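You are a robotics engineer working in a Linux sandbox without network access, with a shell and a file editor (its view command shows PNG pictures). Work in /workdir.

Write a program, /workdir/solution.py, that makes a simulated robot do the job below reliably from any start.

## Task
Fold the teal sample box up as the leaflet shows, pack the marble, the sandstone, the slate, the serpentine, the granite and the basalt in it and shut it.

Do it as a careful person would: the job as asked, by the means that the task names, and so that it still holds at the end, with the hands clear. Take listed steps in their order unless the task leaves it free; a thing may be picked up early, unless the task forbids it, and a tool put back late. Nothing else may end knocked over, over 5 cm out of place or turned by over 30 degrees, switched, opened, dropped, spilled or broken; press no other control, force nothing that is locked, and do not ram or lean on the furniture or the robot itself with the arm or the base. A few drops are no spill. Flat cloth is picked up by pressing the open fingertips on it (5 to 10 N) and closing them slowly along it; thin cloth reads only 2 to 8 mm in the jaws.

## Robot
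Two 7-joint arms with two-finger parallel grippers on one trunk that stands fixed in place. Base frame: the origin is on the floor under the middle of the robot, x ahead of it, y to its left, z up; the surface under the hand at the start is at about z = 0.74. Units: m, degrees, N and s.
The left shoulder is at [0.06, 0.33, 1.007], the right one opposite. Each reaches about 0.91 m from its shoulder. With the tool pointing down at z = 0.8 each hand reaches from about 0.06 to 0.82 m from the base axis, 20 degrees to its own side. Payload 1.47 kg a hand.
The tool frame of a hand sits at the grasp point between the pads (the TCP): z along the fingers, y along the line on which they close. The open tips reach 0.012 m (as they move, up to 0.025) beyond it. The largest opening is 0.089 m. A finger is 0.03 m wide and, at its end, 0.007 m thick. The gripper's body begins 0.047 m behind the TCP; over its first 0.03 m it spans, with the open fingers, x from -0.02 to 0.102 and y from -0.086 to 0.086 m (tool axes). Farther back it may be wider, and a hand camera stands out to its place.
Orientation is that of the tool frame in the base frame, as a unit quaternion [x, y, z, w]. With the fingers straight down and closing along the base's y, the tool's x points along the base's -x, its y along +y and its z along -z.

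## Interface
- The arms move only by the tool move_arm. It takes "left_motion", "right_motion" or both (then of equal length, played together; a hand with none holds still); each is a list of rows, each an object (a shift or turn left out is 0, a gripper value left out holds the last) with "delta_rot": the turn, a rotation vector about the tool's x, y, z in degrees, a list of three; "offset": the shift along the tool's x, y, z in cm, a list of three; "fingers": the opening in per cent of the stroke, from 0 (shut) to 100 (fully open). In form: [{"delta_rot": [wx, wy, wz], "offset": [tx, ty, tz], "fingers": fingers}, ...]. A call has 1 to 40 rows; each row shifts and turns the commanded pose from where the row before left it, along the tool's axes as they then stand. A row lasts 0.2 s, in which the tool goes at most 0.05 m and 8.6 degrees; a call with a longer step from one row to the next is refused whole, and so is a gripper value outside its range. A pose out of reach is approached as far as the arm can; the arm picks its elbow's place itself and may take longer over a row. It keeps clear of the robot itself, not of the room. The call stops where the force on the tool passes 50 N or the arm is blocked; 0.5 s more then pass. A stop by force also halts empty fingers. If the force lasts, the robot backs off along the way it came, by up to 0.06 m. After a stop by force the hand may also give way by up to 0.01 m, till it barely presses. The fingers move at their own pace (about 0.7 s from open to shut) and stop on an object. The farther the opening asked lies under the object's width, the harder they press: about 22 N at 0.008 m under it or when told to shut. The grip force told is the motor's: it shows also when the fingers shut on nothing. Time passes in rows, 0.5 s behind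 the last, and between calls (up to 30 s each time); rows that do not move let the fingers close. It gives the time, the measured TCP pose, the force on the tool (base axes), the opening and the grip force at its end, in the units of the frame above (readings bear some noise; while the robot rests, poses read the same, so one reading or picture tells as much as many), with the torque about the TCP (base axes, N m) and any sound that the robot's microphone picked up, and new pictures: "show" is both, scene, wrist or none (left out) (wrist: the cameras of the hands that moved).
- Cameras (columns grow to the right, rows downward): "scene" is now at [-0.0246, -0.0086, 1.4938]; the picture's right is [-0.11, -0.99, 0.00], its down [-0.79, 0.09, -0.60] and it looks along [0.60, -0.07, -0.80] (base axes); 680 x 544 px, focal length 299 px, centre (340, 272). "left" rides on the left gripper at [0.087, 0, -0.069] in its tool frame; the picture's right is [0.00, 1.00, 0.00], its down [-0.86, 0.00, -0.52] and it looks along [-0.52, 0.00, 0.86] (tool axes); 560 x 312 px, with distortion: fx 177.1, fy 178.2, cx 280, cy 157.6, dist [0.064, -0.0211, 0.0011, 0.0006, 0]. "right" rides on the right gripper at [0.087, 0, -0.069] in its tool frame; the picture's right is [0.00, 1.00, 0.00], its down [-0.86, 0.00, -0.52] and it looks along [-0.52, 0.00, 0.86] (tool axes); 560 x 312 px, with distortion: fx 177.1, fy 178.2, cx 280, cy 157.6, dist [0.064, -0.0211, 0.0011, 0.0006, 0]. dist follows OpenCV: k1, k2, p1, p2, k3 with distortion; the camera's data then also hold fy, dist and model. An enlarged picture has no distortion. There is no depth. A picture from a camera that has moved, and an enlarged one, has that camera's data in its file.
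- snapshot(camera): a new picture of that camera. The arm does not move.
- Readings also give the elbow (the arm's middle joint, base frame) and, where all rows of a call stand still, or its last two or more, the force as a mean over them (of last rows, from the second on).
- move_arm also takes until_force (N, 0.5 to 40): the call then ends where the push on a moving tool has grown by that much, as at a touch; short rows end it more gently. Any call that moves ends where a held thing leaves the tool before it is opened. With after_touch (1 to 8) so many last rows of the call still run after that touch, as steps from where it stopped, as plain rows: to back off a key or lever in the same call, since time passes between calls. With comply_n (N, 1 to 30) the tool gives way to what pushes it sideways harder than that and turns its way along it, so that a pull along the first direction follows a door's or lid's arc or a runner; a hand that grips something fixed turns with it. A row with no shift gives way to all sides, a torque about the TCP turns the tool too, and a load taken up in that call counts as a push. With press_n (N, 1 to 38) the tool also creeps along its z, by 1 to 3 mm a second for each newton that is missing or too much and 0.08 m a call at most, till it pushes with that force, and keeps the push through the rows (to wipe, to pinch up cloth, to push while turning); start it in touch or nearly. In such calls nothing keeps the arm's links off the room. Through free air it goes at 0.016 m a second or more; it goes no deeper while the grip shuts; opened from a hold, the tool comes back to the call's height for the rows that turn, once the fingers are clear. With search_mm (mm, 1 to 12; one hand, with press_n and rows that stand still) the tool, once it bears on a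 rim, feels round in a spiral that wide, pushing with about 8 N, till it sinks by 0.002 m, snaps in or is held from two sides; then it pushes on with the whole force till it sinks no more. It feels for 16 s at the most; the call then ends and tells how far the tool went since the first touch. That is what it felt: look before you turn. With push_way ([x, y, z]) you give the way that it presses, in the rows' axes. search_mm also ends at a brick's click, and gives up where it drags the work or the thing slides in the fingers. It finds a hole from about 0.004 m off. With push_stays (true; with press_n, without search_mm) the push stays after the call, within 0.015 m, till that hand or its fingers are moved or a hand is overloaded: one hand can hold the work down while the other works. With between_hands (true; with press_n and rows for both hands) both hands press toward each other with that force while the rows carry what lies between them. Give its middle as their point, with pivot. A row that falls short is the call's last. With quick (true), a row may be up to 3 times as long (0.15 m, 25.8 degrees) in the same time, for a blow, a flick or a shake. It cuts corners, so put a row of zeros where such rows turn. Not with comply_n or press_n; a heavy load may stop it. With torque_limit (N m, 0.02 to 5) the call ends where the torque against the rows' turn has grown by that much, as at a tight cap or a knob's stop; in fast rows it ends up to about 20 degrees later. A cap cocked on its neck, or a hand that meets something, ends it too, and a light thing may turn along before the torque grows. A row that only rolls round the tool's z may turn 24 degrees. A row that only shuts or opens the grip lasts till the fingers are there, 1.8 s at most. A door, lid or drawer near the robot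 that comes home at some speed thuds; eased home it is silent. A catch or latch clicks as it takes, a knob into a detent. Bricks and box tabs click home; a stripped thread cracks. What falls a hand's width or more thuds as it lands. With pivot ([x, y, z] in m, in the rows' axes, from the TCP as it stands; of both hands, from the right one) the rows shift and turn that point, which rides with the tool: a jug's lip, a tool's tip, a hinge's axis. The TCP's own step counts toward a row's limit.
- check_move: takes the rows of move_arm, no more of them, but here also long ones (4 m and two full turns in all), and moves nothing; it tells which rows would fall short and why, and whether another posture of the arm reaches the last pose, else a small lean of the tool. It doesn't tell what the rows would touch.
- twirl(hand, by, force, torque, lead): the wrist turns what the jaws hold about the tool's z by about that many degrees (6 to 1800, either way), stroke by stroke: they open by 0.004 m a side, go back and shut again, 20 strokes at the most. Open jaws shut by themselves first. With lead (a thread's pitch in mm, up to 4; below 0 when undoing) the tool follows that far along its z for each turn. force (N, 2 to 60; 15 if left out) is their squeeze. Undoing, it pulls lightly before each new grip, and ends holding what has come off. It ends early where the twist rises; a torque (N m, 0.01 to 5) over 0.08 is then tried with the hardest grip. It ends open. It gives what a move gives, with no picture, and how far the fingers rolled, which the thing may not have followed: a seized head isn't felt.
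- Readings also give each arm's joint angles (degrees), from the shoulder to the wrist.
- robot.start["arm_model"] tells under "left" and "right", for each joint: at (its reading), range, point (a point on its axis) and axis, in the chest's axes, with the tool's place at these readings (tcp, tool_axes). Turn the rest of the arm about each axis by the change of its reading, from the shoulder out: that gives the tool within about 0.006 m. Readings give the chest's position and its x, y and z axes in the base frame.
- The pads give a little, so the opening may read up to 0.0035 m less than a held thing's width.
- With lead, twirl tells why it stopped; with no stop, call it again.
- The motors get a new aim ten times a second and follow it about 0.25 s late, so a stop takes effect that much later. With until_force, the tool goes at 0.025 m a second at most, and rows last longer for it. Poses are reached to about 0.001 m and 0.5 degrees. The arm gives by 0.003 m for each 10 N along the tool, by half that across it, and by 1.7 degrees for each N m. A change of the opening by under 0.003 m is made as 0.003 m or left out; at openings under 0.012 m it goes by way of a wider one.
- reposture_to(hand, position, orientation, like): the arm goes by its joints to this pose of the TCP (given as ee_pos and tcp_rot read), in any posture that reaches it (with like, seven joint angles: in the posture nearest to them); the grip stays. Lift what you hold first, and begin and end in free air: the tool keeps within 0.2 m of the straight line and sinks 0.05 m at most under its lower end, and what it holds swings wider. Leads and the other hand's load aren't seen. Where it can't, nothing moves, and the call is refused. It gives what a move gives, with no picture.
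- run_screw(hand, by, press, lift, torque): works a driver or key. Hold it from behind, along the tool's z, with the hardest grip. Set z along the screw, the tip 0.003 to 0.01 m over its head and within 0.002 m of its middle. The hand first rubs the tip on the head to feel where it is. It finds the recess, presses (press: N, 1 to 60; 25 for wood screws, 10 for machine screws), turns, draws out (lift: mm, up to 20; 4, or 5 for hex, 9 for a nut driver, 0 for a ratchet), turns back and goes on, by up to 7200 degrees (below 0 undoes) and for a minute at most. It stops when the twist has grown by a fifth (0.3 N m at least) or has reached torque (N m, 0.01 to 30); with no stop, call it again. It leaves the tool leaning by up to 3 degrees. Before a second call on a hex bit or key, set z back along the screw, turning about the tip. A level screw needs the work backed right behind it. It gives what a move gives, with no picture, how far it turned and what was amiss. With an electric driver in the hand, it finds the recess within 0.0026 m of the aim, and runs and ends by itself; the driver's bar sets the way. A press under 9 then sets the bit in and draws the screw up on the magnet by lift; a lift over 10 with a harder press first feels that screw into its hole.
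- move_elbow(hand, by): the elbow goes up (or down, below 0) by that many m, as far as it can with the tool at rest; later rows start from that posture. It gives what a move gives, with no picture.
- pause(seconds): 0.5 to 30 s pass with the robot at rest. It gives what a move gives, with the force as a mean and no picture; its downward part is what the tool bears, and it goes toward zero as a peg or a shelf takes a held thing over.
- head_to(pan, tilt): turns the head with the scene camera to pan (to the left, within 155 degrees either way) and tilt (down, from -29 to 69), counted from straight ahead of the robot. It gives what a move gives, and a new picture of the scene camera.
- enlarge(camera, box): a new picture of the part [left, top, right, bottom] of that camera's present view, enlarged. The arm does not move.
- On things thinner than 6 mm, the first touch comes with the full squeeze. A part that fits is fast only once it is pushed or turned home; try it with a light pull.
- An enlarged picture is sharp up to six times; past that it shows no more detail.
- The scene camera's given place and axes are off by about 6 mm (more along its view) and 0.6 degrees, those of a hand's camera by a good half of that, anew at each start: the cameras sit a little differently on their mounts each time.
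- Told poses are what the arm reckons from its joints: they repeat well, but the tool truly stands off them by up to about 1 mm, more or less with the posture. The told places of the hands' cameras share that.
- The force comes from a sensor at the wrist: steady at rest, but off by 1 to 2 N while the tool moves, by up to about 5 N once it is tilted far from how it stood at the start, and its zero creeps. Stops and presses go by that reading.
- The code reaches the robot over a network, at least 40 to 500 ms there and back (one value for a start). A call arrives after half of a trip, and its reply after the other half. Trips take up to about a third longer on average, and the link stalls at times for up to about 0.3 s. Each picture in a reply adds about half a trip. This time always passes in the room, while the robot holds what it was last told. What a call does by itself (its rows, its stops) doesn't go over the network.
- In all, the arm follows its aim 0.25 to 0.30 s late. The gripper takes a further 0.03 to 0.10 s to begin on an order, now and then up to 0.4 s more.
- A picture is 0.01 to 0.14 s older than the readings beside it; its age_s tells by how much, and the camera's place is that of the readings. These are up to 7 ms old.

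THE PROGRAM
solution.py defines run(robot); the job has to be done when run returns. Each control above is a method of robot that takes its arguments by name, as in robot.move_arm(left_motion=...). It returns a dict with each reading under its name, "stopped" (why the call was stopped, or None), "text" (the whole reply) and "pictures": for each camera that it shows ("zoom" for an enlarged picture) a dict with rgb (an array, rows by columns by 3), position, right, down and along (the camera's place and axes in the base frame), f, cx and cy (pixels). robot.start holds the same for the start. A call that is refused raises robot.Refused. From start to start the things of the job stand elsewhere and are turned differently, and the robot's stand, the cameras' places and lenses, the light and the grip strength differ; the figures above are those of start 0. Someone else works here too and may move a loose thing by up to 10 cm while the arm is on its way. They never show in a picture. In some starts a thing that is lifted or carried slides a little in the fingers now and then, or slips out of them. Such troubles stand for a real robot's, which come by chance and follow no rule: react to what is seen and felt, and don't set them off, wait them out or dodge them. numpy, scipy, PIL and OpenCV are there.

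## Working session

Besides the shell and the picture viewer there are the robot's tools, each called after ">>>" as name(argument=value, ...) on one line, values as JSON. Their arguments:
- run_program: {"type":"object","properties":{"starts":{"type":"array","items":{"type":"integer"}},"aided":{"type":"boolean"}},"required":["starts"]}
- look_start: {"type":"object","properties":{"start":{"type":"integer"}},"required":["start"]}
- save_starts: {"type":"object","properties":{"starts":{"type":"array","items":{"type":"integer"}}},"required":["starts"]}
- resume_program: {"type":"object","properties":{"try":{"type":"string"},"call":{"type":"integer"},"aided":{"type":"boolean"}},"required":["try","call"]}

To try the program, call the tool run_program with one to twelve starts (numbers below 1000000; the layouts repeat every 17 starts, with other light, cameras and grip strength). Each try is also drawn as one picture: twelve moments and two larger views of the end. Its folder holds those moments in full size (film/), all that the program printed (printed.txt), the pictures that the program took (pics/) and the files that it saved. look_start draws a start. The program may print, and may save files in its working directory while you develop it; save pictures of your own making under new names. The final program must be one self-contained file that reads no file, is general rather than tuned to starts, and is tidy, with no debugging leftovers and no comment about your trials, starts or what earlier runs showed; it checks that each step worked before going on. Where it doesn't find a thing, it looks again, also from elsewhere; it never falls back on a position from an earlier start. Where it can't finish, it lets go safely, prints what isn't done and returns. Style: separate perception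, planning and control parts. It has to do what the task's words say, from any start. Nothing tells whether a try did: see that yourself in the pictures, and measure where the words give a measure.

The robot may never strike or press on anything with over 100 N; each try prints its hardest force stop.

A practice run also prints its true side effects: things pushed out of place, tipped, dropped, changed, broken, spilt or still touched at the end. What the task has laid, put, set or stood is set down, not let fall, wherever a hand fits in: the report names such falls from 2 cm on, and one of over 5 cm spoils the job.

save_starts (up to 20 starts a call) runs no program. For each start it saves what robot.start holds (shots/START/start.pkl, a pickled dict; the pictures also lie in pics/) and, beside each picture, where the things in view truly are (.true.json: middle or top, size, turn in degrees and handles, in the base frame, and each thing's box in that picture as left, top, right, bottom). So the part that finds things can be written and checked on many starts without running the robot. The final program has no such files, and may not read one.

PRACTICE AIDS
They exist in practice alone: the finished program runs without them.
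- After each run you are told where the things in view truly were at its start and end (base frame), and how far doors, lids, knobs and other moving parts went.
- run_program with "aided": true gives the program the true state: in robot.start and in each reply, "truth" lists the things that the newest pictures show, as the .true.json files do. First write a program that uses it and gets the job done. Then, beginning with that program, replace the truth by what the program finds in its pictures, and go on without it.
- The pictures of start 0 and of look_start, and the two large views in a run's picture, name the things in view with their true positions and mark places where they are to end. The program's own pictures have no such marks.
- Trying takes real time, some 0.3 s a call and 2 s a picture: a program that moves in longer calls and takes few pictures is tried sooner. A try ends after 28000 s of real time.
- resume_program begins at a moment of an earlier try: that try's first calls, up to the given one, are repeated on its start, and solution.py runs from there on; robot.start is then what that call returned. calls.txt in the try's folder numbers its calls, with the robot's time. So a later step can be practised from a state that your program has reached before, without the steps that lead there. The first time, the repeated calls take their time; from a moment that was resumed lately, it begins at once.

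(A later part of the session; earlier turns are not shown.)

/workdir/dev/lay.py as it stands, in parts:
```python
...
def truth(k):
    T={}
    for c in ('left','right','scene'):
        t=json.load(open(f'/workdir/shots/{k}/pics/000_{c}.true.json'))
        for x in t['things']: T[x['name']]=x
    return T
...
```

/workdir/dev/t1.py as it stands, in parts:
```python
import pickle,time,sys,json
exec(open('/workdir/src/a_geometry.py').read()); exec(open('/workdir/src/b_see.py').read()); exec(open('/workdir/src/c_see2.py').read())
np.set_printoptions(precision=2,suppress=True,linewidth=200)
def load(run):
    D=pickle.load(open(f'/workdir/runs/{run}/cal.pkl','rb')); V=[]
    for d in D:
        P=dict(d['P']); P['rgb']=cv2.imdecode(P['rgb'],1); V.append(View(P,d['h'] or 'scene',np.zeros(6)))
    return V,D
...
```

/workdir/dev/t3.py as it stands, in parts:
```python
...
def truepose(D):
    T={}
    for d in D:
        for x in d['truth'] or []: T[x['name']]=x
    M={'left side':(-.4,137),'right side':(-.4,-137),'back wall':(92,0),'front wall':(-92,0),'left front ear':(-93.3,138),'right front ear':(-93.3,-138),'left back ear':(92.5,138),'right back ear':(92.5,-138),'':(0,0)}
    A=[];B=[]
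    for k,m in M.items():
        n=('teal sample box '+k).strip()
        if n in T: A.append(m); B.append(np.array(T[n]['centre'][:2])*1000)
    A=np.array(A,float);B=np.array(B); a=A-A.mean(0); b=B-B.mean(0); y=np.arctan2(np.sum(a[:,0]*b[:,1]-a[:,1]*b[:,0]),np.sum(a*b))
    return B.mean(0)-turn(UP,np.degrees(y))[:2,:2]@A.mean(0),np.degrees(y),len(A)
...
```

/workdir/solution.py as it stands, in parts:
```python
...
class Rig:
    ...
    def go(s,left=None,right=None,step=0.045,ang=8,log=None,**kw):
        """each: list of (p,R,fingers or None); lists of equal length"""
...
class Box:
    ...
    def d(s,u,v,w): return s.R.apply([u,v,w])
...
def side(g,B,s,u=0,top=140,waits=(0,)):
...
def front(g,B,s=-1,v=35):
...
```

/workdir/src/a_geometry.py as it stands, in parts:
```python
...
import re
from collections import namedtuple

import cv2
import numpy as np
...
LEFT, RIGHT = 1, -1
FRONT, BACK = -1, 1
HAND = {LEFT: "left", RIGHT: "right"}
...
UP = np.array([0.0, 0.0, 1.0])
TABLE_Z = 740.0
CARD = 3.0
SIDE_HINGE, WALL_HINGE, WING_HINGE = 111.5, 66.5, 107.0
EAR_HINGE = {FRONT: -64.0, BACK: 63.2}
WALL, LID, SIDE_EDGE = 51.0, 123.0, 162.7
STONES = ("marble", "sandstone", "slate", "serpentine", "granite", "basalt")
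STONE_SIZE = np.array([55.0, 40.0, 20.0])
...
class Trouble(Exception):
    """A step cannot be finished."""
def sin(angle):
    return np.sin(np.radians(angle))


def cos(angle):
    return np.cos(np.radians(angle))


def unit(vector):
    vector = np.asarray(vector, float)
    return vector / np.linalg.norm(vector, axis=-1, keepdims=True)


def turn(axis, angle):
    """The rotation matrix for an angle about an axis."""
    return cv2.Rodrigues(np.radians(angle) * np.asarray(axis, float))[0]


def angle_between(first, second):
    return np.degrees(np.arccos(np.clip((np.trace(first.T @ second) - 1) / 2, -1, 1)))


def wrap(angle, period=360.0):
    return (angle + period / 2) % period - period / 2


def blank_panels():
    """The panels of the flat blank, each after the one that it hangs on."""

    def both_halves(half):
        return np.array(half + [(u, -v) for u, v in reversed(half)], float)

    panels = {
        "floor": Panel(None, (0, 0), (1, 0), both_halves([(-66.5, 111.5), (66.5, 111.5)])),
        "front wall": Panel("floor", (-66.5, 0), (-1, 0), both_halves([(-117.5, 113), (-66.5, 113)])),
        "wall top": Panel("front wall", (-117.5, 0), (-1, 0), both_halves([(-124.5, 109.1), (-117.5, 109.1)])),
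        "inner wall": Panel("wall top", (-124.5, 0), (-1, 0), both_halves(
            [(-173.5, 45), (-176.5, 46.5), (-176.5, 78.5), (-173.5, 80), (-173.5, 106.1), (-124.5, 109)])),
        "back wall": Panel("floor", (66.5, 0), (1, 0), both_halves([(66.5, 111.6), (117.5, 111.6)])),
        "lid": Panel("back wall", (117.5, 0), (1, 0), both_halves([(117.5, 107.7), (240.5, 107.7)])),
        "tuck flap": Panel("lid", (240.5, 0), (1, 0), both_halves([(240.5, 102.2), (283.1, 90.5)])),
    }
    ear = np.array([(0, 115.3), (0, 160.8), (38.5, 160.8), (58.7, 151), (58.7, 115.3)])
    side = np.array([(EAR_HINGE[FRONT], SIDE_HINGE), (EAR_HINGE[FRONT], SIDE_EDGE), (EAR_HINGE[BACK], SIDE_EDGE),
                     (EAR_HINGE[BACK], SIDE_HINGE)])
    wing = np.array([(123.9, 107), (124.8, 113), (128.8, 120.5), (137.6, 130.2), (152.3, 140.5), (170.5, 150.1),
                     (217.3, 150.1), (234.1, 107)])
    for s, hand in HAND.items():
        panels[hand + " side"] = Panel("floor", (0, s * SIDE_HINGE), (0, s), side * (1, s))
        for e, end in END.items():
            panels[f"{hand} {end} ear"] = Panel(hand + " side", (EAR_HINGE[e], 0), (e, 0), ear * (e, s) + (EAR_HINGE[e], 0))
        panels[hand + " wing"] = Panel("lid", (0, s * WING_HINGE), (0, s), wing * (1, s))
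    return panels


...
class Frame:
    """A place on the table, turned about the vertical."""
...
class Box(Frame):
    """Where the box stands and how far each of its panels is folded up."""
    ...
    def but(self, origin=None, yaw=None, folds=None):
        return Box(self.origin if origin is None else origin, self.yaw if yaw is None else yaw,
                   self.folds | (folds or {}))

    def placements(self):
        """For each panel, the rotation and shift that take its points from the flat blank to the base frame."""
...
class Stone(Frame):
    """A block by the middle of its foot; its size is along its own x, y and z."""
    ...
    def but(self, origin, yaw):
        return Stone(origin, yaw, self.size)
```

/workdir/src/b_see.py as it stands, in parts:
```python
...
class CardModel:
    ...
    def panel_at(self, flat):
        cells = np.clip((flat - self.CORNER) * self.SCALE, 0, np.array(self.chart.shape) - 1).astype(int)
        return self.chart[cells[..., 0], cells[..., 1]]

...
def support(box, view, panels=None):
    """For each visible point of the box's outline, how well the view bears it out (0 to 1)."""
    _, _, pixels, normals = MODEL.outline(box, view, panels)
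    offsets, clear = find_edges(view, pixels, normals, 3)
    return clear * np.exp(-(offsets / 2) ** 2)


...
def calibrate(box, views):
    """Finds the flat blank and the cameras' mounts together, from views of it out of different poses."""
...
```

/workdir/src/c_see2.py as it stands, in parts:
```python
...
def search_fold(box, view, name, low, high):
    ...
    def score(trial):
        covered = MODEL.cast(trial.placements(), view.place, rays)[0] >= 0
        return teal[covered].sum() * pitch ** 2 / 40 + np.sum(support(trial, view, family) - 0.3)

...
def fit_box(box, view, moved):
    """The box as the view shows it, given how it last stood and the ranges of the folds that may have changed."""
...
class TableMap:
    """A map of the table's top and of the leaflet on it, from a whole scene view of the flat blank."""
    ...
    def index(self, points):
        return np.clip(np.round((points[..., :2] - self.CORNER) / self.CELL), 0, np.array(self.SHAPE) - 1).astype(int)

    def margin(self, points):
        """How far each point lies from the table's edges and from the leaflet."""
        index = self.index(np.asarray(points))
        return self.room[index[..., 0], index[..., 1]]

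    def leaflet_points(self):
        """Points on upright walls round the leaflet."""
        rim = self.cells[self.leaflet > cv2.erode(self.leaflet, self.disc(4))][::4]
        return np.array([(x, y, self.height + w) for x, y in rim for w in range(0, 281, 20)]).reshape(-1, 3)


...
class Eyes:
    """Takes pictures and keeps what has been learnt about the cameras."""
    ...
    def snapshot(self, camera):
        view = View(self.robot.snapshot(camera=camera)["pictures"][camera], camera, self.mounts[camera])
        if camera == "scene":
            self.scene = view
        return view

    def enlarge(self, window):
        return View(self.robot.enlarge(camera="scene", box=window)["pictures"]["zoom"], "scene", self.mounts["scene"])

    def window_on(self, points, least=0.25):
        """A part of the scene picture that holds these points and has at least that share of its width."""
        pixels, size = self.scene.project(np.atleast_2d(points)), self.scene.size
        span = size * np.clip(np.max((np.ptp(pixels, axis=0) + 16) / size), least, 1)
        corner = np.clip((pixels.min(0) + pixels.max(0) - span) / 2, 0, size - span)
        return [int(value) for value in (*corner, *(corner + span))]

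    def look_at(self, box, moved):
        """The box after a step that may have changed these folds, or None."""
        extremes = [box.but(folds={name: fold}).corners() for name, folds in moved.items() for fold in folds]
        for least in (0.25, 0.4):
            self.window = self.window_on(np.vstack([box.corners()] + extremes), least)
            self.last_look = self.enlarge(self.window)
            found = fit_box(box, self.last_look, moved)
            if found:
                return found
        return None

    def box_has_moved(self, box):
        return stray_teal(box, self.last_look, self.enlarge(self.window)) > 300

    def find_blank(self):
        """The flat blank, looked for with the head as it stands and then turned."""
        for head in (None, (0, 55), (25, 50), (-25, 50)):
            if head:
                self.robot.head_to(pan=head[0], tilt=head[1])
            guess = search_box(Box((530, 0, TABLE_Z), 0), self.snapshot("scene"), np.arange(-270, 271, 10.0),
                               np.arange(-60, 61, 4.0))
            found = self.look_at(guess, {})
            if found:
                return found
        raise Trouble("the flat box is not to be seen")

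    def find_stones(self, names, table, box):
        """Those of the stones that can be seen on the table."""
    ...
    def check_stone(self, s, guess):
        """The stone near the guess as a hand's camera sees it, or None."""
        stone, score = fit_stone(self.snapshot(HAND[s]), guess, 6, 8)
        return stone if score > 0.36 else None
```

View /workdir/v/a.png

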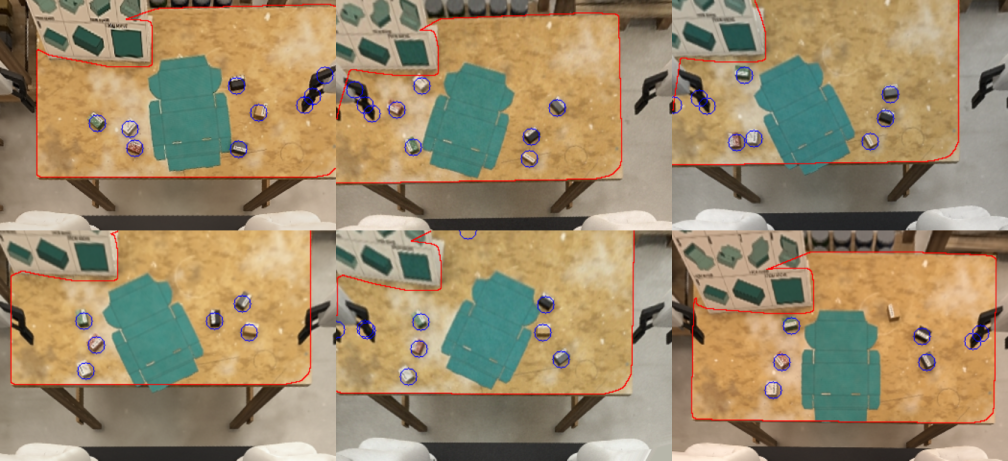

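```bash
cd /workdir && cat > src/d_plan.py <<'E'

# ======================================================================================================================
# Planning
# ======================================================================================================================

Pose = namedtuple("Pose", "place axes opening")
Transfer = namedtuple("Transfer", "hand width opening goal slide")

FULL_GAP, FINGER_HALF, FINGER_BACK = 88.8, 15.5, 13.5
SHOULDER, WRIST_BACK, WRIST_OFFSET, ARM_SPAN = np.array([60.0, 330.0, 1007.0]), 150.0, 76.0, 649.0

# The outer four places are filled with the fingers at the stone's ends, then the middle two with them at its sides.
# The last stone is lowered farther back and slid forward, as there is no room for a finger in front of its place.
OUTER_SLOTS = ((26, 63), (26, -63), (-23, -63), (-23, 63))
MIDDLE_SLOTS = ((-19, 0), (29, 0))
LAST_SLIDE = 9


def tip_depth(gap):
    """How far the fingertips reach beyond the TCP at this opening."""
    return np.sqrt(55 ** 2 - (gap / 2 - 9) ** 2) - 29.3


def tool_axes(fingers, camera):
    """The tool's axes, from the way that the fingers point and the side that the camera is on."""
    z = unit(fingers)
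    x = unit(camera - (z @ camera) * z)
    return np.column_stack([x, np.cross(z, x), z])


def outward(s, tilt=0):
    """Closing along u, with the camera, and by the tilt the wrist, toward side s."""
    return tool_axes((0, -s * sin(tilt), -cos(tilt)), (0, s, 0))


def leaning(lean):
    """Closing along v, with the camera toward the lid and the wrist leaning toward the front."""
    return tool_axes((sin(lean), 0, -cos(lean)), (1, 0, 0))


def tip_pose(frame, point, axes, gap=0, opening=None, x=0):
    """The pose that has the middle between the fingertips, or their edge at x, at a point of the frame."""
    axes = frame.axes @ axes
    return Pose(frame.point(*point) - axes @ (x, 0, tip_depth(gap)), axes, gap if opening is None else opening)


def raised(pose, height):
    return pose._replace(place=pose.place + height * UP)


def tip_height(pose):
    return pose.place[2] + tip_depth(0) * pose.axes[2, 2]


def park_pose(s):
    return Pose(np.array([360.0, s * 470.0, 1000.0]), leaning(0), 0)


def between(first, second, share):
    twist = Rotation.from_matrix(first.axes.T @ second.axes).as_rotvec()
    return Pose(first.place + share * (second.place - first.place),
                first.axes @ Rotation.from_rotvec(share * twist).as_matrix(), second.opening)


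def strain(s, pose):
    """How near the pose lies to the arm's limits, which are at 1."""
    camera, fingers = pose.axes[:, 0], pose.axes[:, 2]
    arm = pose.place - WRIST_BACK * fingers - SHOULDER * (1, s, 1)
    across = arm - (arm @ fingers) * fingers
    span = np.hypot(np.linalg.norm(across) - WRIST_OFFSET, arm @ fingers)
    roll = np.degrees(np.arccos(np.clip(min(unit(across) @ camera, 0.9 * camera[0]), -1, 1)))
    return max(1 - (ARM_SPAN - span) / 90, (roll - 100) / 70, (300 - span) / 100, 0)


def clearance(poses, gap, points, held=None):
    """The least distance from the points to the hand, and to the stone that it holds, at these poses."""
    half, tip = gap / 2, tip_depth(gap)
    body = max(52, half + 42)
    blocks = [(-FINGER_HALF, half, tip - 40, FINGER_HALF, half + 7, tip), (-8, half, tip - 40, 8, half + FINGER_BACK, tip - 8),
              (-FINGER_HALF, 0, tip - 52, FINGER_HALF, half + 20, tip - 40), (-FINGER_HALF, 0, -47, FINGER_HALF, body, tip - 52),
              (-20, 0, -150, 30, body, -47), (30, 0, -101, 106, 25, -66), (-57, 0, -123, -20, 35, -83), (-50, 0, -260, 50, 50, -123)]
    if held:
        blocks.append((-held / 2, 0, tip - 14, held / 2, half, tip + 6))
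    low, high = np.split(np.array(blocks)[:, None], 2, axis=2)
    least = 100.0
    for pose in poses:
        local = (points - pose.place) @ pose.axes
        local[:, 1] = np.abs(local[:, 1])
        local = local[np.all((local > (-160, -1, -360)) & (local < (210, 190, 130)), axis=1)]
        outside = np.maximum(low - local, local - high)
        distances = np.linalg.norm(np.maximum(outside, 0), axis=2) + np.minimum(outside.max(2), 0)
        least = distances.min(initial=least)
    return least


def awkwardness(s, poses, gap, points, room=10):
    """The strain of the poses, and more for each mm by which the hand has less than that room."""
    return max(strain(s, pose) for pose in poses) + 0.25 * max(0, room - clearance(poses, gap, points))


def card_points(box):
    """Points all over the panels other than the floor."""
    grid = np.mgrid[-176:284:7, -161:162:7].reshape(2, -1).T
    flat = np.vstack([grid, MODEL.points])
    owner = np.r_[MODEL.panel_at(grid), MODEL.owner]
    flat, owner = flat[owner > 0], owner[owner > 0]
    axes, shifts = (part[owner] for part in box.placements())
    return np.einsum("nij,nj->ni", axes, np.column_stack([flat, np.full(len(flat), CARD / 2)])) + shifts


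def stone_points(stones):
    grid = np.mgrid[-0.5:0.5:9j, -0.5:0.5:7j, 0.4:1:2j].reshape(3, -1).T
    return np.vstack([np.zeros((0, 3))] + [stone.origin + (grid * stone.size) @ stone.axes.T for stone in stones])


def floor_corners(box):
    return box.corners(["floor"])


def calibration_poses(box, s):
    """Three poses out of which a hand's camera sees the whole flat blank, each from another side."""
    middle = Frame(box.point(50, 0, 0), 0)
    return [Pose(middle.point(*place), axes, FULL_GAP) for place, axes in (
        ((-30, s * 70, 240), outward(s)), ((-20, s * 120, 220), tool_axes((0, -s * sin(25), -cos(25)), (1, 0, 0))),
        ((-90, 0, 240), tool_axes((sin(15), 0, -cos(15)), (0, -s, 0))))]


# ---- Sides and ears --------------------------------------------------------------------------------------------------

def floor_hold(box, s, u, w):
    return tip_pose(box, (u, s * 45, w), outward(s, 12))


def side_finger(box, s, u, v, w):
    """The shut fingers with their narrow face toward the side, their inner edge at v."""
    return tip_pose(box, (u, s * v, w), outward(s), x=-FINGER_HALF)


def side_place(box, s, points):
    """Where along the side the finger has room beside the card's edge, and how much."""
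    room = {u: clearance([side_finger(box, s, u, SIDE_EDGE + 6, 0)], 0, points) for u in range(-50, 51, 10)}
    u = max(room, key=lambda place: min(room[place], 10) - abs(place) / 50)
    return u, room[u]


def edge_arc(box, s, u, edge, table):
    """The way of the side's edge as it starts to rise."""
    heights = [0.7, 1.4, 2.1, 2.8, 3.6, 4.6, 6, *np.arange(8, 29, 2.6)]
    return [side_finger(box, s, u, edge - 50 + np.sqrt(50 ** 2 - w * w), table + w) for w in heights]


def side_strokes(box, s, u, edge, table, top):
    """From under the lifted edge to upright, on to the top angle, and back."""
    hinge = SIDE_HINGE + edge - SIDE_EDGE

    def against(angle, radius):
        return side_finger(box, s, u, hinge + radius * cos(angle) + 1.5 * sin(angle),
                           table + 1.5 + radius * sin(angle) - 1.5 * cos(angle))

    up = [side_finger(box, s, u, hinge + 55, table + 1.5)] + [
        side_finger(box, s, u, hinge + 51 * cos(angle) + 1.5 * sin(angle), table + 1.5 + 48 * (sin(angle) - sin(14)))
        for angle in range(14, 91, 4)]
    over = [against(angle, 40) for angle in np.linspace(100, top, 12)]
    back = [against(angle, 41) for angle in np.linspace(top - 10, 90, 7)] + [side_finger(box, s, u, 140, 42)]
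    return up, over, back


def side_grip(box, s, u, w, lean):
    """Over the side wall, astride it, and closing on it."""
    def at(v, rise, gap):
        return tip_pose(box, (u, s * v, w + rise), leaning(lean), gap)

    return at(116, 70 - w, 44), at(116, 0, 44), [at(113.5, 0, 24), at(SIDE_HINGE, 0, 12)] + [at(SIDE_HINGE, 0, 0)] * 2


def ear_strokes(box, s, end, pinch):
    """Down beside the ear, round with it till it lies along the side, pinching the two together, and away."""
    def at(inward, along, gap, w=8):
        return tip_pose(box, (EAR_HINGE[end] - end * along, s * (SIDE_HINGE - inward + gap / 2), w), leaning(0), gap)

    def pushing(angle):
        share = np.clip((angle - 20) / 40, 0, 1)
        inward = 45 * sin(angle) - 1.5 * cos(angle) - np.interp(share, (0, 1), (FINGER_BACK, 7))
        along = -45 * cos(angle) - 1.5 * sin(angle) - np.interp(share, (0, 1), (8, FINGER_HALF))
        return at(inward, along, max(0, inward + 16))

    down = [at(-42, -45, 0, 70), at(-42, -45, 0, 24)]
    sweep = [at(-32, -45, 0, 22), at(-28, -45, 0)] + [pushing(angle) for angle in range(0, 91, 10)]
    sweep += [at(42, -6, 56), at(39, 5, 52), at(35, 14, 42), at(28, 21, 32)]
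    squeeze = [at(21, 26, 22.5)] + [at(pinch - 1.5, 30, pinch)] * 2
    away = [at(28, 21, 36), at(39, 5, 54), at(42, -15, 56), at(42, -25, 56), at(42, -25, 56, 85)]
    return down, sweep, squeeze, away


# ---- Front and back wall ---------------------------------------------------------------------------------------------

def pitch_path(box, grip, end, top, slide=0):
    """Tips the held box up over one end's hinge, so that the table bends that crease; it slides forward meanwhile."""
    hinge = box.point(end * WALL_HINGE, 0, CARD / 2)
    path = []
    for angle in np.linspace(0, top, int(top / 5) + 1):
        tilt = turn(box.axes[:, 1], end * angle)
        shift = min(1, angle / 10) * UP - slide * angle / top * box.axes[:, 0]
        path.append(Pose(hinge + tilt @ (grip.place - hinge) + shift, tilt @ grip.axes, grip.opening))
    return path


def roll_strokes(box, s):
    """Down before the front flap, up with it till it stands, and over its top till the inner wall hangs inside."""
    outline = np.array([(7, 0), (-7, 0), (FINGER_BACK, 8), (-FINGER_BACK, 8)])

    def at(u, w):
        return tip_pose(box, (u, s * 30, w), outward(s, 15), x=FINGER_HALF)

    def pushing(angle):
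        top = min(90, angle - min(12, angle / 2))
        radius, normal = 30 + 6 * min(1, angle / 90), np.array([-cos(angle), sin(angle)])
        touch = np.array([-WALL_HINGE + 7.5 * sin(top) + radius * sin(angle), 52 + 7.5 * cos(top) + radius * cos(angle)])
        return at(*(touch + normal * (1.5 + np.max(outline @ -normal)) - (2 * np.clip((angle - 50) / 40, 0, 1), 0)))

    rest = min(box.folds["front wall"], 30)
    up = [at(-WALL_HINGE - FINGER_BACK - 107 * cos(angle) - 1.5 * sin(angle), max(107 * sin(angle) - 23, 5))
          for angle in np.linspace(rest, 88, 17)]
    down = [at(-192, 70), at(-192, max(107 * sin(rest) - 23, 5))]
    return down, up, [pushing(angle) for angle in range(5, 161, 5)], [at(-30, 14), at(-24, 7)]


def pinch_strokes(box, s):
    """Astride the doubled front wall, squeezing its foot with a little rocking, off it again and onto its top."""
    def at(u, w, gap, opening=None, lean=0):
        return tip_pose(box, (u, s * 78, w), tool_axes((sin(lean), 0, -cos(lean)), (0, s, 0)), gap, opening)

    down = [at(-51, 80, 52), at(-51, 15, 52), at(-50, 6, 52)]
    squeeze = [at(-52, 6, 36)] * 3 + [at(-55, 6, 24, 22)] * 4 + [at(-58, 6, 18, 0)] * 6 + [at(-59, 6, 16, 0)] * 6
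    rock = [at(-59, 7, 16, 0, 5)] * 6 + [at(-59, 7.5, 16, 0, 8)] * 4 + [at(-59, 6, 16, 0)] * 6
    off = [at(-62.5, 7, 12)] * 3 + [at(-62.5, 7, 20)] * 3
    onto = [at(-62.5, 65, 20)] + [at(-62.5, 65, 0)] * 3 + [at(-62.5, 57, 0)]
    return down, squeeze, rock, off, onto


# ---- Stones ----------------------------------------------------------------------------------------------------------

def stone_pose(stone, width, w, opening):
    """The fingertips w above the stone's foot, closing across the size that is this wide."""
    camera = (0, 1, 0) if width == stone.size[0] else (1, 0, 0)
    return tip_pose(stone, (0, 0, w), tool_axes(-UP, camera), width, opening)


def half_turned(stone):
    return stone.but(stone.origin, stone.yaw + 180)


def best_grip(stone, width, s, points):
    """The easiest grip of a hand across a width: its awkwardness, whether it is turned round, and the opening."""
    return min((awkwardness(s, [stone_pose(turned, width, w, 0) for w in (6, 30, 60)], width + spare, points, 4)
                + (16 - spare) / 40, flip, width + spare)
               for flip, turned in enumerate((stone, half_turned(stone))) for spare in (16, 9))


def slot_stone(box, slot):
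    return Stone(box.point(*slot, CARD), box.yaw + 90)


def carry_path(s, start, end, box, width, points):
    """The lowest way on which the held stone and the hand keep clear, round the lid if need be."""
    first, last = box.local(start.place), box.local(end.place)
    wide = np.sign(first[1]) * max(250, abs(first[1]))
    headings = [np.degrees(np.arctan2(pose.axes[1, 0], pose.axes[0, 0])) for pose in (start, end)]
    options = []
    for rise, via in itertools.product((30, 64, 90, 130, 170), ([], [(last[0], wide)], [(first[0], wide), (last[0], wide)])):
        corners = np.array([first[:2], *via, last[:2]])
        run = np.r_[0, np.cumsum(np.linalg.norm(np.diff(corners, axis=0), axis=1))]
        count = int(max(run[-1] / 30, abs(headings[1] - headings[0]) / 8)) + 2
        path = [Pose(box.point(*(np.interp(share * run[-1], run, axis) for axis in corners.T), first[2] + rise),
                     turn(UP, min(1, share / 0.8) * (headings[1] - headings[0])) @ start.axes, start.opening)
                for share in np.linspace(0, 1, count)]
        lack = max(0, 8 - clearance(path, width, points, held=STONE_SIZE[:2].sum() - width))
        options.append((lack + 50 * max(0, max(strain(s, pose) for pose in path) - 1), len(options), path))
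        if options[-1][0] == 0:
            break
    return min(options)[2]


def free_spot(stone, s, box, table, others):
    """The nearest place on the table where the stone is in nothing's way, or None."""
    shifts = np.mgrid[-300:301:20, -300:301:20, 0:1].reshape(3, -1).T
    places = stone.origin + shifts[np.argsort(np.linalg.norm(shifts, axis=1))]
    free = (table.margin(places) > 70) & (s * box.local(places)[:, 1] > 275)
    for other in others:
        free &= np.linalg.norm(places - other.origin, axis=1) > 105
    for place in places[free]:
        if strain(s, Pose(place + 30 * UP, leaning(0), 0)) < 0.3:
            return Stone([*place[:2], table.height], stone.yaw, stone.size)
    return None


# ---- Lid -------------------------------------------------------------------------------------------------------------

def on_lid(wall, lid, along, off=0):
    """(u, w) of a point of the lid, along it from its hinge and off it to the inside; both slopes from the table."""
    return np.array([WALL_HINGE + WALL * cos(wall) + along * cos(lid) - off * sin(lid),
                     CARD / 2 + WALL * sin(wall) + along * sin(lid) + off * cos(lid)])


def slope(box):
    """The mean slope of the open back wall and lid."""
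    return box.folds["back wall"] + 0.7 * box.folds["lid"]


def wing_strokes(box, s, top):
    """Down behind the wing, up with it till the lid stands, gripping it, folding it in, and letting go."""
    axes = tool_axes((0, -s * sin(20), -cos(20)), (0, -s, 0))
    hinge = on_lid(88, 90, 80)

    def behind(angle, gap, back=0, rise=0):
        u, w = on_lid(angle, angle, 107)
        return tip_pose(box, (u + 1.5 + back - gap / 2, s * 137, w - np.interp(angle, (40, 88), (20, 27)) + rise), axes, gap)

    def holding(angle, gap=3, opening=0, rise=0):
        swing = turn(UP, s * angle)
        return tip_pose(box, (hinge[0], s * WING_HINGE, hinge[1] + rise) + swing @ (0, s * 30, 0), swing @ axes, gap, opening)

    down = [behind(slope(box), 64, 14, 50), behind(slope(box), 64, 14)]
    up = [behind(angle, np.interp(angle, (40, 88), (64, 24))) for angle in np.linspace(slope(box), 88, 10)]
    grip = [holding(0, 10, 10)] + [holding(0)] * 3
    fold = [holding(angle) for angle in np.linspace(0, top, 16)]
    away = [holding(angle) for angle in np.linspace(top, 62, 7)] + [holding(62, 3, 22)] * 3 + [holding(62, 22, 22, 85)]
    return down, up, grip, fold, away


def tuck_strokes(box, s, top):
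    """Down behind the tuck flap, up with it, gripping it, folding it in, and letting go."""
    def axes(lean):
        return tool_axes((sin(lean), 0, -cos(lean)), (0, -s, 0))

    def behind(angle, gap, back=0, rise=0):
        u, w = on_lid(angle, angle, 164)
        return tip_pose(box, (u + 1.5 + back - gap / 2, 0, w - 20 + rise), axes(0), gap)

    def holding(angle, lean, gap=3, opening=0, radius=16):
        u, w = on_lid(angle, angle, LID - 2)
        return tip_pose(box, (u - radius * sin(lean), 0, w + radius * cos(lean)), axes(lean), gap, opening)

    down = [behind(slope(box), 70, 20, 50), behind(slope(box), 70, 20)]
    up = [behind(angle, np.interp(angle, (45, 65), (70, 30))) for angle in np.linspace(slope(box), 65, 5)]
    grip = [holding(65, 0, 16, 16, 20), holding(65, 0, 6, 6)] + [holding(65, 0)] * 3
    fold = [holding(65 - 15 * share, (top - 40) * share) for share in np.linspace(0, 1, 14)]
    away = [holding(50, lean) for lean in np.linspace(top - 40, 28, 7)] + [holding(50, 28, 3, 26)] * 3
    return down, up, grip, fold, away + [holding(50, 28, 26, 26, 100)]


def lid_corner(box, s, point, lean, wing, back=0, arm=28):
    """Open fingers astride the lid's side edge: one behind the lid, the other holding the wing folded so far."""
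    tilt = turn((0, -1, 0), lean)
    on_top = np.array([WING_HINGE - arm, -1.5 - back])
    on_wing = np.array([WING_HINGE + arm * cos(wing) + 1.5 * sin(wing), arm * sin(wing) - 1.5 * cos(wing)])
    across = unit(on_wing - on_top)
    out = np.array([across[1], -across[0]])

    def in_box(flat):
        return tilt @ (-flat[1], s * flat[0], 0)

    middle = (point[0], 0, point[1]) + in_box((on_top + on_wing) / 2 + FINGER_HALF * out)
    return tip_pose(box, middle, tool_axes(tilt @ -UP, in_box(out)), np.linalg.norm(on_wing - on_top))


def guide_strokes(box, s):
    """Down behind the lid's corner, up with it, forward till the wing is inside the side wall, and letting go."""
    def behind(angle, back=0, rise=0):
        point = on_lid(angle, angle, LID) + (0, rise - np.interp(angle, (45, 90), (18, 40)))
        return lid_corner(box, s, point, 0, 25, back, 32)

    def guiding(lid, wing, back=0):
        return lid_corner(box, s, on_lid(90, lid, np.interp(lid, (115, 150), (80, 76))), min(lid - 90, 28), wing, back)

    down = [behind(slope(box), 18, 55), behind(slope(box), 18)]
    up = [behind(angle) for angle in np.linspace(slope(box), 90, 10)]
    forward = [guiding(90, wing) for wing in (40, 55, 70, 85, 96)]
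    forward += [guiding(lid, np.interp(lid, (135, 145), (96, 94))) for lid in range(93, 157, 3)]
    return down, up, forward, [guiding(156, 60), guiding(146, 60, 2), guiding(136, 60, 6), guiding(122, 60, 30)]


def backstop(box, s):
    """Shut fingers down behind the back wall, and up to it."""
    axes = tool_axes((0, -s * sin(40), -cos(40)), (1, 0, 0))
    return [tip_pose(box, point, axes) for point in ((105, s * 20, 150), (105, s * 10, 25), (85, s * 10, 25))]


def tongs(box, s, front, back):
    """The open fingertips at two points (u, w) a little to side s of the middle."""
    way = unit(back - front)
    u, w = (front + back) / 2
    return tip_pose(box, (u, s * 10, w), tool_axes((way[1], 0, -way[0]), (0, s, 0)), np.linalg.norm(back - front))


def shut_strokes(box, s):
    """Astride the lid's front edge, folding the flap under and lowering it behind the front wall, and pressing home."""
    def astride(gape, flap, rise=0):
        on_flap = on_lid(90, 180 - gape, LID + 23 * cos(flap) + 1.5 * sin(flap), 23 * sin(flap) - 1.5 * cos(flap))
        return tongs(box, s, on_flap + (0, rise), on_lid(90, 180 - gape, 90, -1.5) + (0, rise))

    def pressing(gape, gap, lean):
        on_top = on_lid(90, 180 - gape, 90, -1.5)
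        return tongs(box, s, on_top - gap * np.array([cos(lean), sin(lean)]), on_top)

    gape, flap = 180 - box.folds["back wall"] - box.folds["lid"], box.folds["tuck flap"] - 3
    down = [astride(gape, flap, 60), astride(gape, flap, 8)]
    fold = [astride(gape + (26 - gape) * share ** 2, flap + (110 - flap) * share) for share in np.linspace(0.1, 1, 7)]
    fold += [astride(angle, 110) for angle in (23, 20, 17, 15)]
    return down, fold, [pressing(*state) for state in ((14, 48, 14), (12, 58, 8), (8, 62, 4), (3, 62, 0), (-0.7, 62, 0))]


def closing_place(box, table):
    """Where on the table both hands can best work the lid, clear of the leaflet."""
    leaflet = table.leaflet_points()

    def cost(place):
        there = box.but([*place, box.origin[2]], 0)
        hands = [awkwardness(s, wing_strokes(there, s, 90)[0] + guide_strokes(there, s)[0], 70, leaflet, 25) for s in HAND]
        return (max(hands) + awkwardness(RIGHT, tuck_strokes(there, RIGHT, 90)[0], 70, leaflet, 25) / 2
                + 0.1 * max(0, 28 - table.margin(floor_corners(there)).min()) + abs(place[0] - 490) / 50 + abs(place[1]) / 200)

    return box.but([*min(itertools.product(range(470, 561, 10), range(-90, 31, 15)), key=cost), box.origin[2]], 0)

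E
cat > src/e_control.py <<'E'

# ======================================================================================================================
# Control
# ======================================================================================================================


class Arms:
    """Moves the hands through poses, and remembers the way that they came so that they can back out along it."""

    POSTURE = [5, -25, -10, 130, -5, 70, -15]

    def __init__(self, robot):
        self.robot = robot
        self.reading = robot.start
        self.aim = {s: self.pose(s)._replace(opening=None) for s in HAND}
        self.parked = set()
        self.trail = []
        self.clicks = 0

    def pose(self, s):
        return Pose(np.array(self.reading[HAND[s] + "_ee_pos"]) * 1000,
                    Rotation.from_quat(self.reading[HAND[s] + "_tcp_rot"]).as_matrix(), self.gap(s))

    def gap(self, s):
        return self.reading[HAND[s] + "_finger_gap"] * 1000

    def force(self, s):
        return np.array(self.reading[HAND[s] + "_contact_force"])

    def tip(self, s, frame, x=0):
        pose = self.pose(s)
        return frame.local(pose.place + pose.axes @ (x, 0, tip_depth(pose.opening)))

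    def resync(self, s):
        self.aim[s] = self.pose(s)._replace(opening=self.aim[s].opening)

    def call(self, control, **arguments):
        try:
            self.reading = getattr(self.robot, control)(**arguments)
        except self.robot.Refused as refusal:
            raise Trouble(f"the robot refused: {refusal}") from None
        self.clicks += sum(line.count("click") for line in self.reading["text"].splitlines() if "heard" in line)

    def wait(self, seconds):
        self.call("pause", seconds=seconds)

    def legs(self, paths, step, twist):
        """Cuts the hands' paths into common legs of at most one row each."""
        legs, now = [], {s: self.aim[s] for s in paths}
        for goals in (dict(zip(paths, poses)) for poses in zip(*paths.values())):
            count = max(1, *(int(np.ceil(max(np.linalg.norm(goal.place - now[s].place) / step,
                                             angle_between(now[s].axes, goal.axes) / twist) - 1e-6))
                             for s, goal in goals.items()))
            legs += [{s: between(now[s], goal, k / count) for s, goal in goals.items()} for k in range(1, count + 1)]
            now = goals
        return legs

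    def rows(self, s, poses):
        rows = []
        for last, pose in zip([self.aim[s]] + poses, poses):
            rows.append({"offset": ((pose.place - last.place) @ last.axes / 10).tolist(),
                         "delta_rot": Rotation.from_matrix(last.axes.T @ pose.axes).as_rotvec(degrees=True).tolist()})
            if pose.opening != last.opening:
                rows[-1]["fingers"] = float(np.clip(pose.opening / FULL_GAP * 100, 0, 100))
        return rows

    def move_together(self, paths, step=45, twist=8, holding=False, **options):
        """Plays the hands' paths, of equal length, together. Tells whether a touch that was asked for ended them."""
        self.parked -= set(paths)
        legs = self.legs(paths, step, twist)
        while legs:
            batch, legs = legs[:40], legs[40:]
            before = {s: self.aim[s]._replace(opening=self.gap(s) if self.aim[s].opening is None else self.aim[s].opening)
                      for s in paths}
            self.call("move_arm", **{HAND[s] + "_motion": self.rows(s, [leg[s] for leg in batch]) for s in paths}, **options)
            stopped = self.reading["stopped"]
            row = re.search(r"row (\d+)", stopped or "")
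            done = int(row.group(1)) if row else len(batch)
            self.trail += ([before] + batch)[:done]
            self.aim.update(batch[min(done, len(batch)) - 1])
            short = [float(lack) for lack in re.findall(r"short by ([\d.]+) m", self.reading["text"])]
            if stopped or short or "press_n" in options:
                for s in paths:
                    self.resync(s)
            if stopped and "as was asked" in stopped:
                return True
            if stopped and "held thing left" in stopped and not holding:
                legs = self.legs({s: [leg[s] for leg in batch[done - 1:] + legs] for s in paths}, step, twist)
            elif stopped:
                for s in paths:
                    self.aim[s] = self.aim[s]._replace(opening=None)
                raise Trouble(stopped)
            elif max(short, default=0) > 0.008:
                raise Trouble("a pose lies out of reach")
        return False

    def move(self, s, path, step=45, twist=8, **options):
        return self.move_together({s: path}, step, twist, **options)

    def press(self, s, newtons, way, path, **options):
        """Follows the path while pushing that way (base axes)."""
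        self.move(s, path, press_n=newtons, push_way=(way @ self.pose(s).axes).tolist(), **options)

    def bear(self, s, newtons, way, rows=8):
        """Pushes that way on the spot, and keeps the push till the hand moves again."""
        self.press(s, newtons, way, [self.aim[s]] * rows, push_stays=True)

    def open(self, s, gap):
        self.move(s, [self.aim[s]._replace(opening=gap)] * 3)

    def rise(self, s, level):
        """Straight up till the fingertips are at that level; ends any push."""
        self.resync(s)
        self.move(s, [raised(self.aim[s], max(0, level - tip_height(self.aim[s])))])
        self.resync(s)

    def approach(self, poses, level):
        """Brings the hands over these poses, not lower than the level, and down to them."""
        self.move_together({s: [raised(pose, max(0, level - tip_height(pose))), pose] for s, pose in poses.items()})

    def back_out(self):
        """Goes back the way that the hands came, which also undoes their grips."""
        trail, self.trail = self.trail[::-1], []
        for _, legs in itertools.groupby(trail, key=sorted):
            legs = list(legs)
            with suppress(Trouble):
                self.move_together({s: [leg[s] for leg in legs] for s in legs[0]})

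    def park(self, level):
        """Lifts the hands to the level and takes them out of the scene camera's view of the work."""
        for s in set(HAND) - self.parked:
            with suppress(Trouble):
                self.move(s, [raised(self.aim[s], max(0, level - tip_height(self.aim[s])))._replace(opening=self.rest_opening(s))])
        for s in set(HAND) - self.parked:
            with suppress(Trouble):
                self.move(s, [raised(park_pose(s), max(0, level - tip_height(park_pose(s))))])
            self.reposture(s)
        self.trail = []

    def rest_opening(self, s):
        return self.gap(s) if self.aim[s].opening is None else self.aim[s].opening

    def reposture(self, s):
        pose = park_pose(s)
        self.call("reposture_to", hand=HAND[s], position=(pose.place / 1000).tolist(),
                  orientation=Rotation.from_matrix(pose.axes).as_quat().tolist(), like=self.POSTURE)
        self.aim[s] = pose._replace(opening=self.aim[s].opening)
        self.parked.add(s)

E
cat > src/f_job.py <<'E'

# ======================================================================================================================
# The job
# ======================================================================================================================


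class Job:
    """Each step begins and ends with the hands parked and a look at the box, and is repeated till it has worked."""

    def __init__(self, robot):
        self.arms, self.eyes = Arms(robot), Eyes(robot)
        self.box = self.table = None
        self.loose, self.packed = {}, {}
        self.locked = False
        self.goal = "finding the box and the stones"
        self.level = TABLE_Z + 200

    def do(self):
        self.survey()
        for s in (RIGHT, LEFT):
            self.achieve_fold([HAND[s] + " side"], 86, 82, self.fold_side, s)
        for s in (LEFT, RIGHT):
            self.achieve_fold([HAND[s] + " front ear"], 93, 84, self.fold_ear, s, FRONT)
        self.achieve_fold(["front wall"], 25, 19, self.crease_front_wall)
        self.achieve("locking the front wall", lambda: self.locked and self.box.folds["front wall"] > 85, self.roll_front_wall,
                     {"front wall": (89.5, 10, 95), "wall top": (85.5, 0, 95), "inner wall": (93.5, 0, 110)})
        self.achieve_place("bringing the back of the box within reach", self.place_within_reach())
        for s in (LEFT, RIGHT):
            self.achieve_fold([HAND[s] + " back ear"], 93, 84, self.fold_ear, s, BACK)
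        self.clear_the_lid()
        self.achieve_fold(["back wall"], 39, 30, self.crease_back_wall)
        for name in STONES:
            self.achieve(f"packing the {name}", lambda: name in self.packed, lambda _: self.pack(name), {}, 6)
        self.achieve_place("setting the box straight", closing_place(self.box, self.table))
        self.achieve_fold(["left wing", "right wing"], 61, 45, self.fold_wings, also={"back wall": (45, 25, 70)})
        self.achieve_fold(["tuck flap"], 65, 50, self.fold_tuck_flap, also={"back wall": (45, 25, 70)})
        self.achieve("lowering the wings into the box", lambda: self.gape() < 50, self.guide_wings,
                     {"back wall": (88.5, 30, 92), "lid": (53, 0, 90), "left wing": (87, 40, 95), "right wing": (87, 40, 95)})
        self.achieve("shutting the lid", lambda: self.gape() < 4, self.shut_lid,
                     {"back wall": (89.8, 80, 92), "lid": (89.5, 30, 96), "tuck flap": (90.5, 50, 100)})
        self.goal = None

    def give_up(self, trouble):
        """Lets go, takes the hands away and tells what is not done."""
        with suppress(Trouble):
            self.arms.back_out()
            self.arms.park(self.level)
        missing = [name for name in STONES if name not in self.packed]
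        print(f"Not done: {self.goal} ({trouble}). Not packed: {', '.join(missing) or 'none'}. The box is not shut.")

    # ---- Trying and checking -----------------------------------------------------------------------------------------

    def achieve(self, goal, reached, act, folds, tries=4):
        """Acts till the goal is reached. Folds gives, for the panels that it moves, the fold expected and its range."""
        self.goal = goal
        for attempt in range(tries):
            if reached():
                return
            self.level = self.box.corners()[:, 2].max() + 30
            expected = self.box.but(folds={name: fold[0] for name, fold in folds.items()})
            guesses = [expected, self.box]
            try:
                act(attempt)
            except Trouble as trouble:
                print(f"While {goal}: {trouble}")
                self.arms.back_out()
                guesses.reverse()
            self.level = max(self.level, expected.corners()[:, 2].max() + 30, self.box.origin[2] + 100)
            self.arms.park(self.level)
            self.look([guess.but(self.box.origin, self.box.yaw) for guess in guesses], {name: fold[1:] for name, fold in folds.items()})
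        if not reached():
            raise Trouble(f"{tries} tries failed")

    def achieve_fold(self, names, expected, least, act, *arguments, also=None):
        self.achieve("folding the " + " and the ".join(names), lambda: all(self.box.folds[name] > least for name in names),
                     lambda attempt: act(attempt, *arguments),
                     dict.fromkeys(names, (expected, -15, expected + 25)) | (also or {}))

    def achieve_place(self, goal, place):
        self.achieve(goal, lambda: np.linalg.norm(self.box.origin - place.origin) < 10 and abs(self.box.yaw - place.yaw) < 3,
                     lambda _: self.slide_box(place), {})

    def look(self, guesses, moved):
        box = self.eyes.look_at(guesses, moved)
        if box is None:
            raise Trouble("the box does not look as it should")
        self.box = box

    def look_for_stones(self):
        names = [name for name in STONES if name not in self.packed]
        self.loose = self.eyes.find_stones(names, self.table, self.box)

    def approach(self, poses):
        """Brings the hands to just short of the box and makes sure that it still stands where it did."""
        self.arms.approach(poses, max(self.level, self.box.origin[2] + 100))
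        if self.eyes.box_has_moved(self.box):
            raise Trouble("the box has moved")

    def gape(self):
        return 180 - self.box.folds["back wall"] - self.box.folds["lid"]

    def obstacles(self, leaving_out=()):
        stones = [stone for name, stone in self.loose.items() if name not in leaving_out]
        return np.vstack([self.table.leaflet_points(), stone_points(stones)])

    def survey(self):
        """Finds the blank, learns the cameras' mounts on it, and finds the table and the stones."""
        for s in HAND:
            self.arms.reposture(s)
        for _ in range(3):
            box = self.eyes.find_blank()
            views = [self.eyes.last_look]
            for s in HAND:
                for pose in calibration_poses(box, s):
                    self.arms.move(s, [pose])
                    views.append(self.eyes.snapshot(HAND[s]))
                self.arms.park(self.level)
            if not self.eyes.box_has_moved(box):
                break
        else:
            raise Trouble("the box keeps moving")
        self.box, self.eyes.mounts = calibrate(box, views)
        self.table = TableMap(self.eyes.snapshot("scene"), self.box)
        self.look([self.box], {})
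        self.look_for_stones()

    # ---- Holding and moving the box ----------------------------------------------------------------------------------

    def grip_sides(self, hands, u, w, lean, other=None):
        """Grips the side walls of these hands, and tells their poses. The other hand may come along to a pose."""
        grips = {s: side_grip(self.box, s, u, w, lean) for s in hands}
        self.approach({s: grip[0] for s, grip in grips.items()} | (other or {}))
        self.arms.move_together({s: [grip[1]] for s, grip in grips.items()}, 15)
        self.arms.move_together({s: grip[2] for s, grip in grips.items()}, 3)
        if not all(1.2 < self.arms.gap(s) < 6 for s in hands):
            raise Trouble("the side wall is not in the fingers")
        return {s: grip[2][-1] for s, grip in grips.items()}

    def let_go(self, hands):
        self.arms.move_together({s: [self.arms.aim[s]._replace(opening=18)] * 3 for s in hands})
        self.arms.trail = []

    def slide_box(self, place):
        box, grips = self.box, self.grip_sides(HAND, 0, 32, 0)
        swing = place.axes @ box.axes.T
        self.arms.move_together({s: [between(grip, grip, 0)] + [
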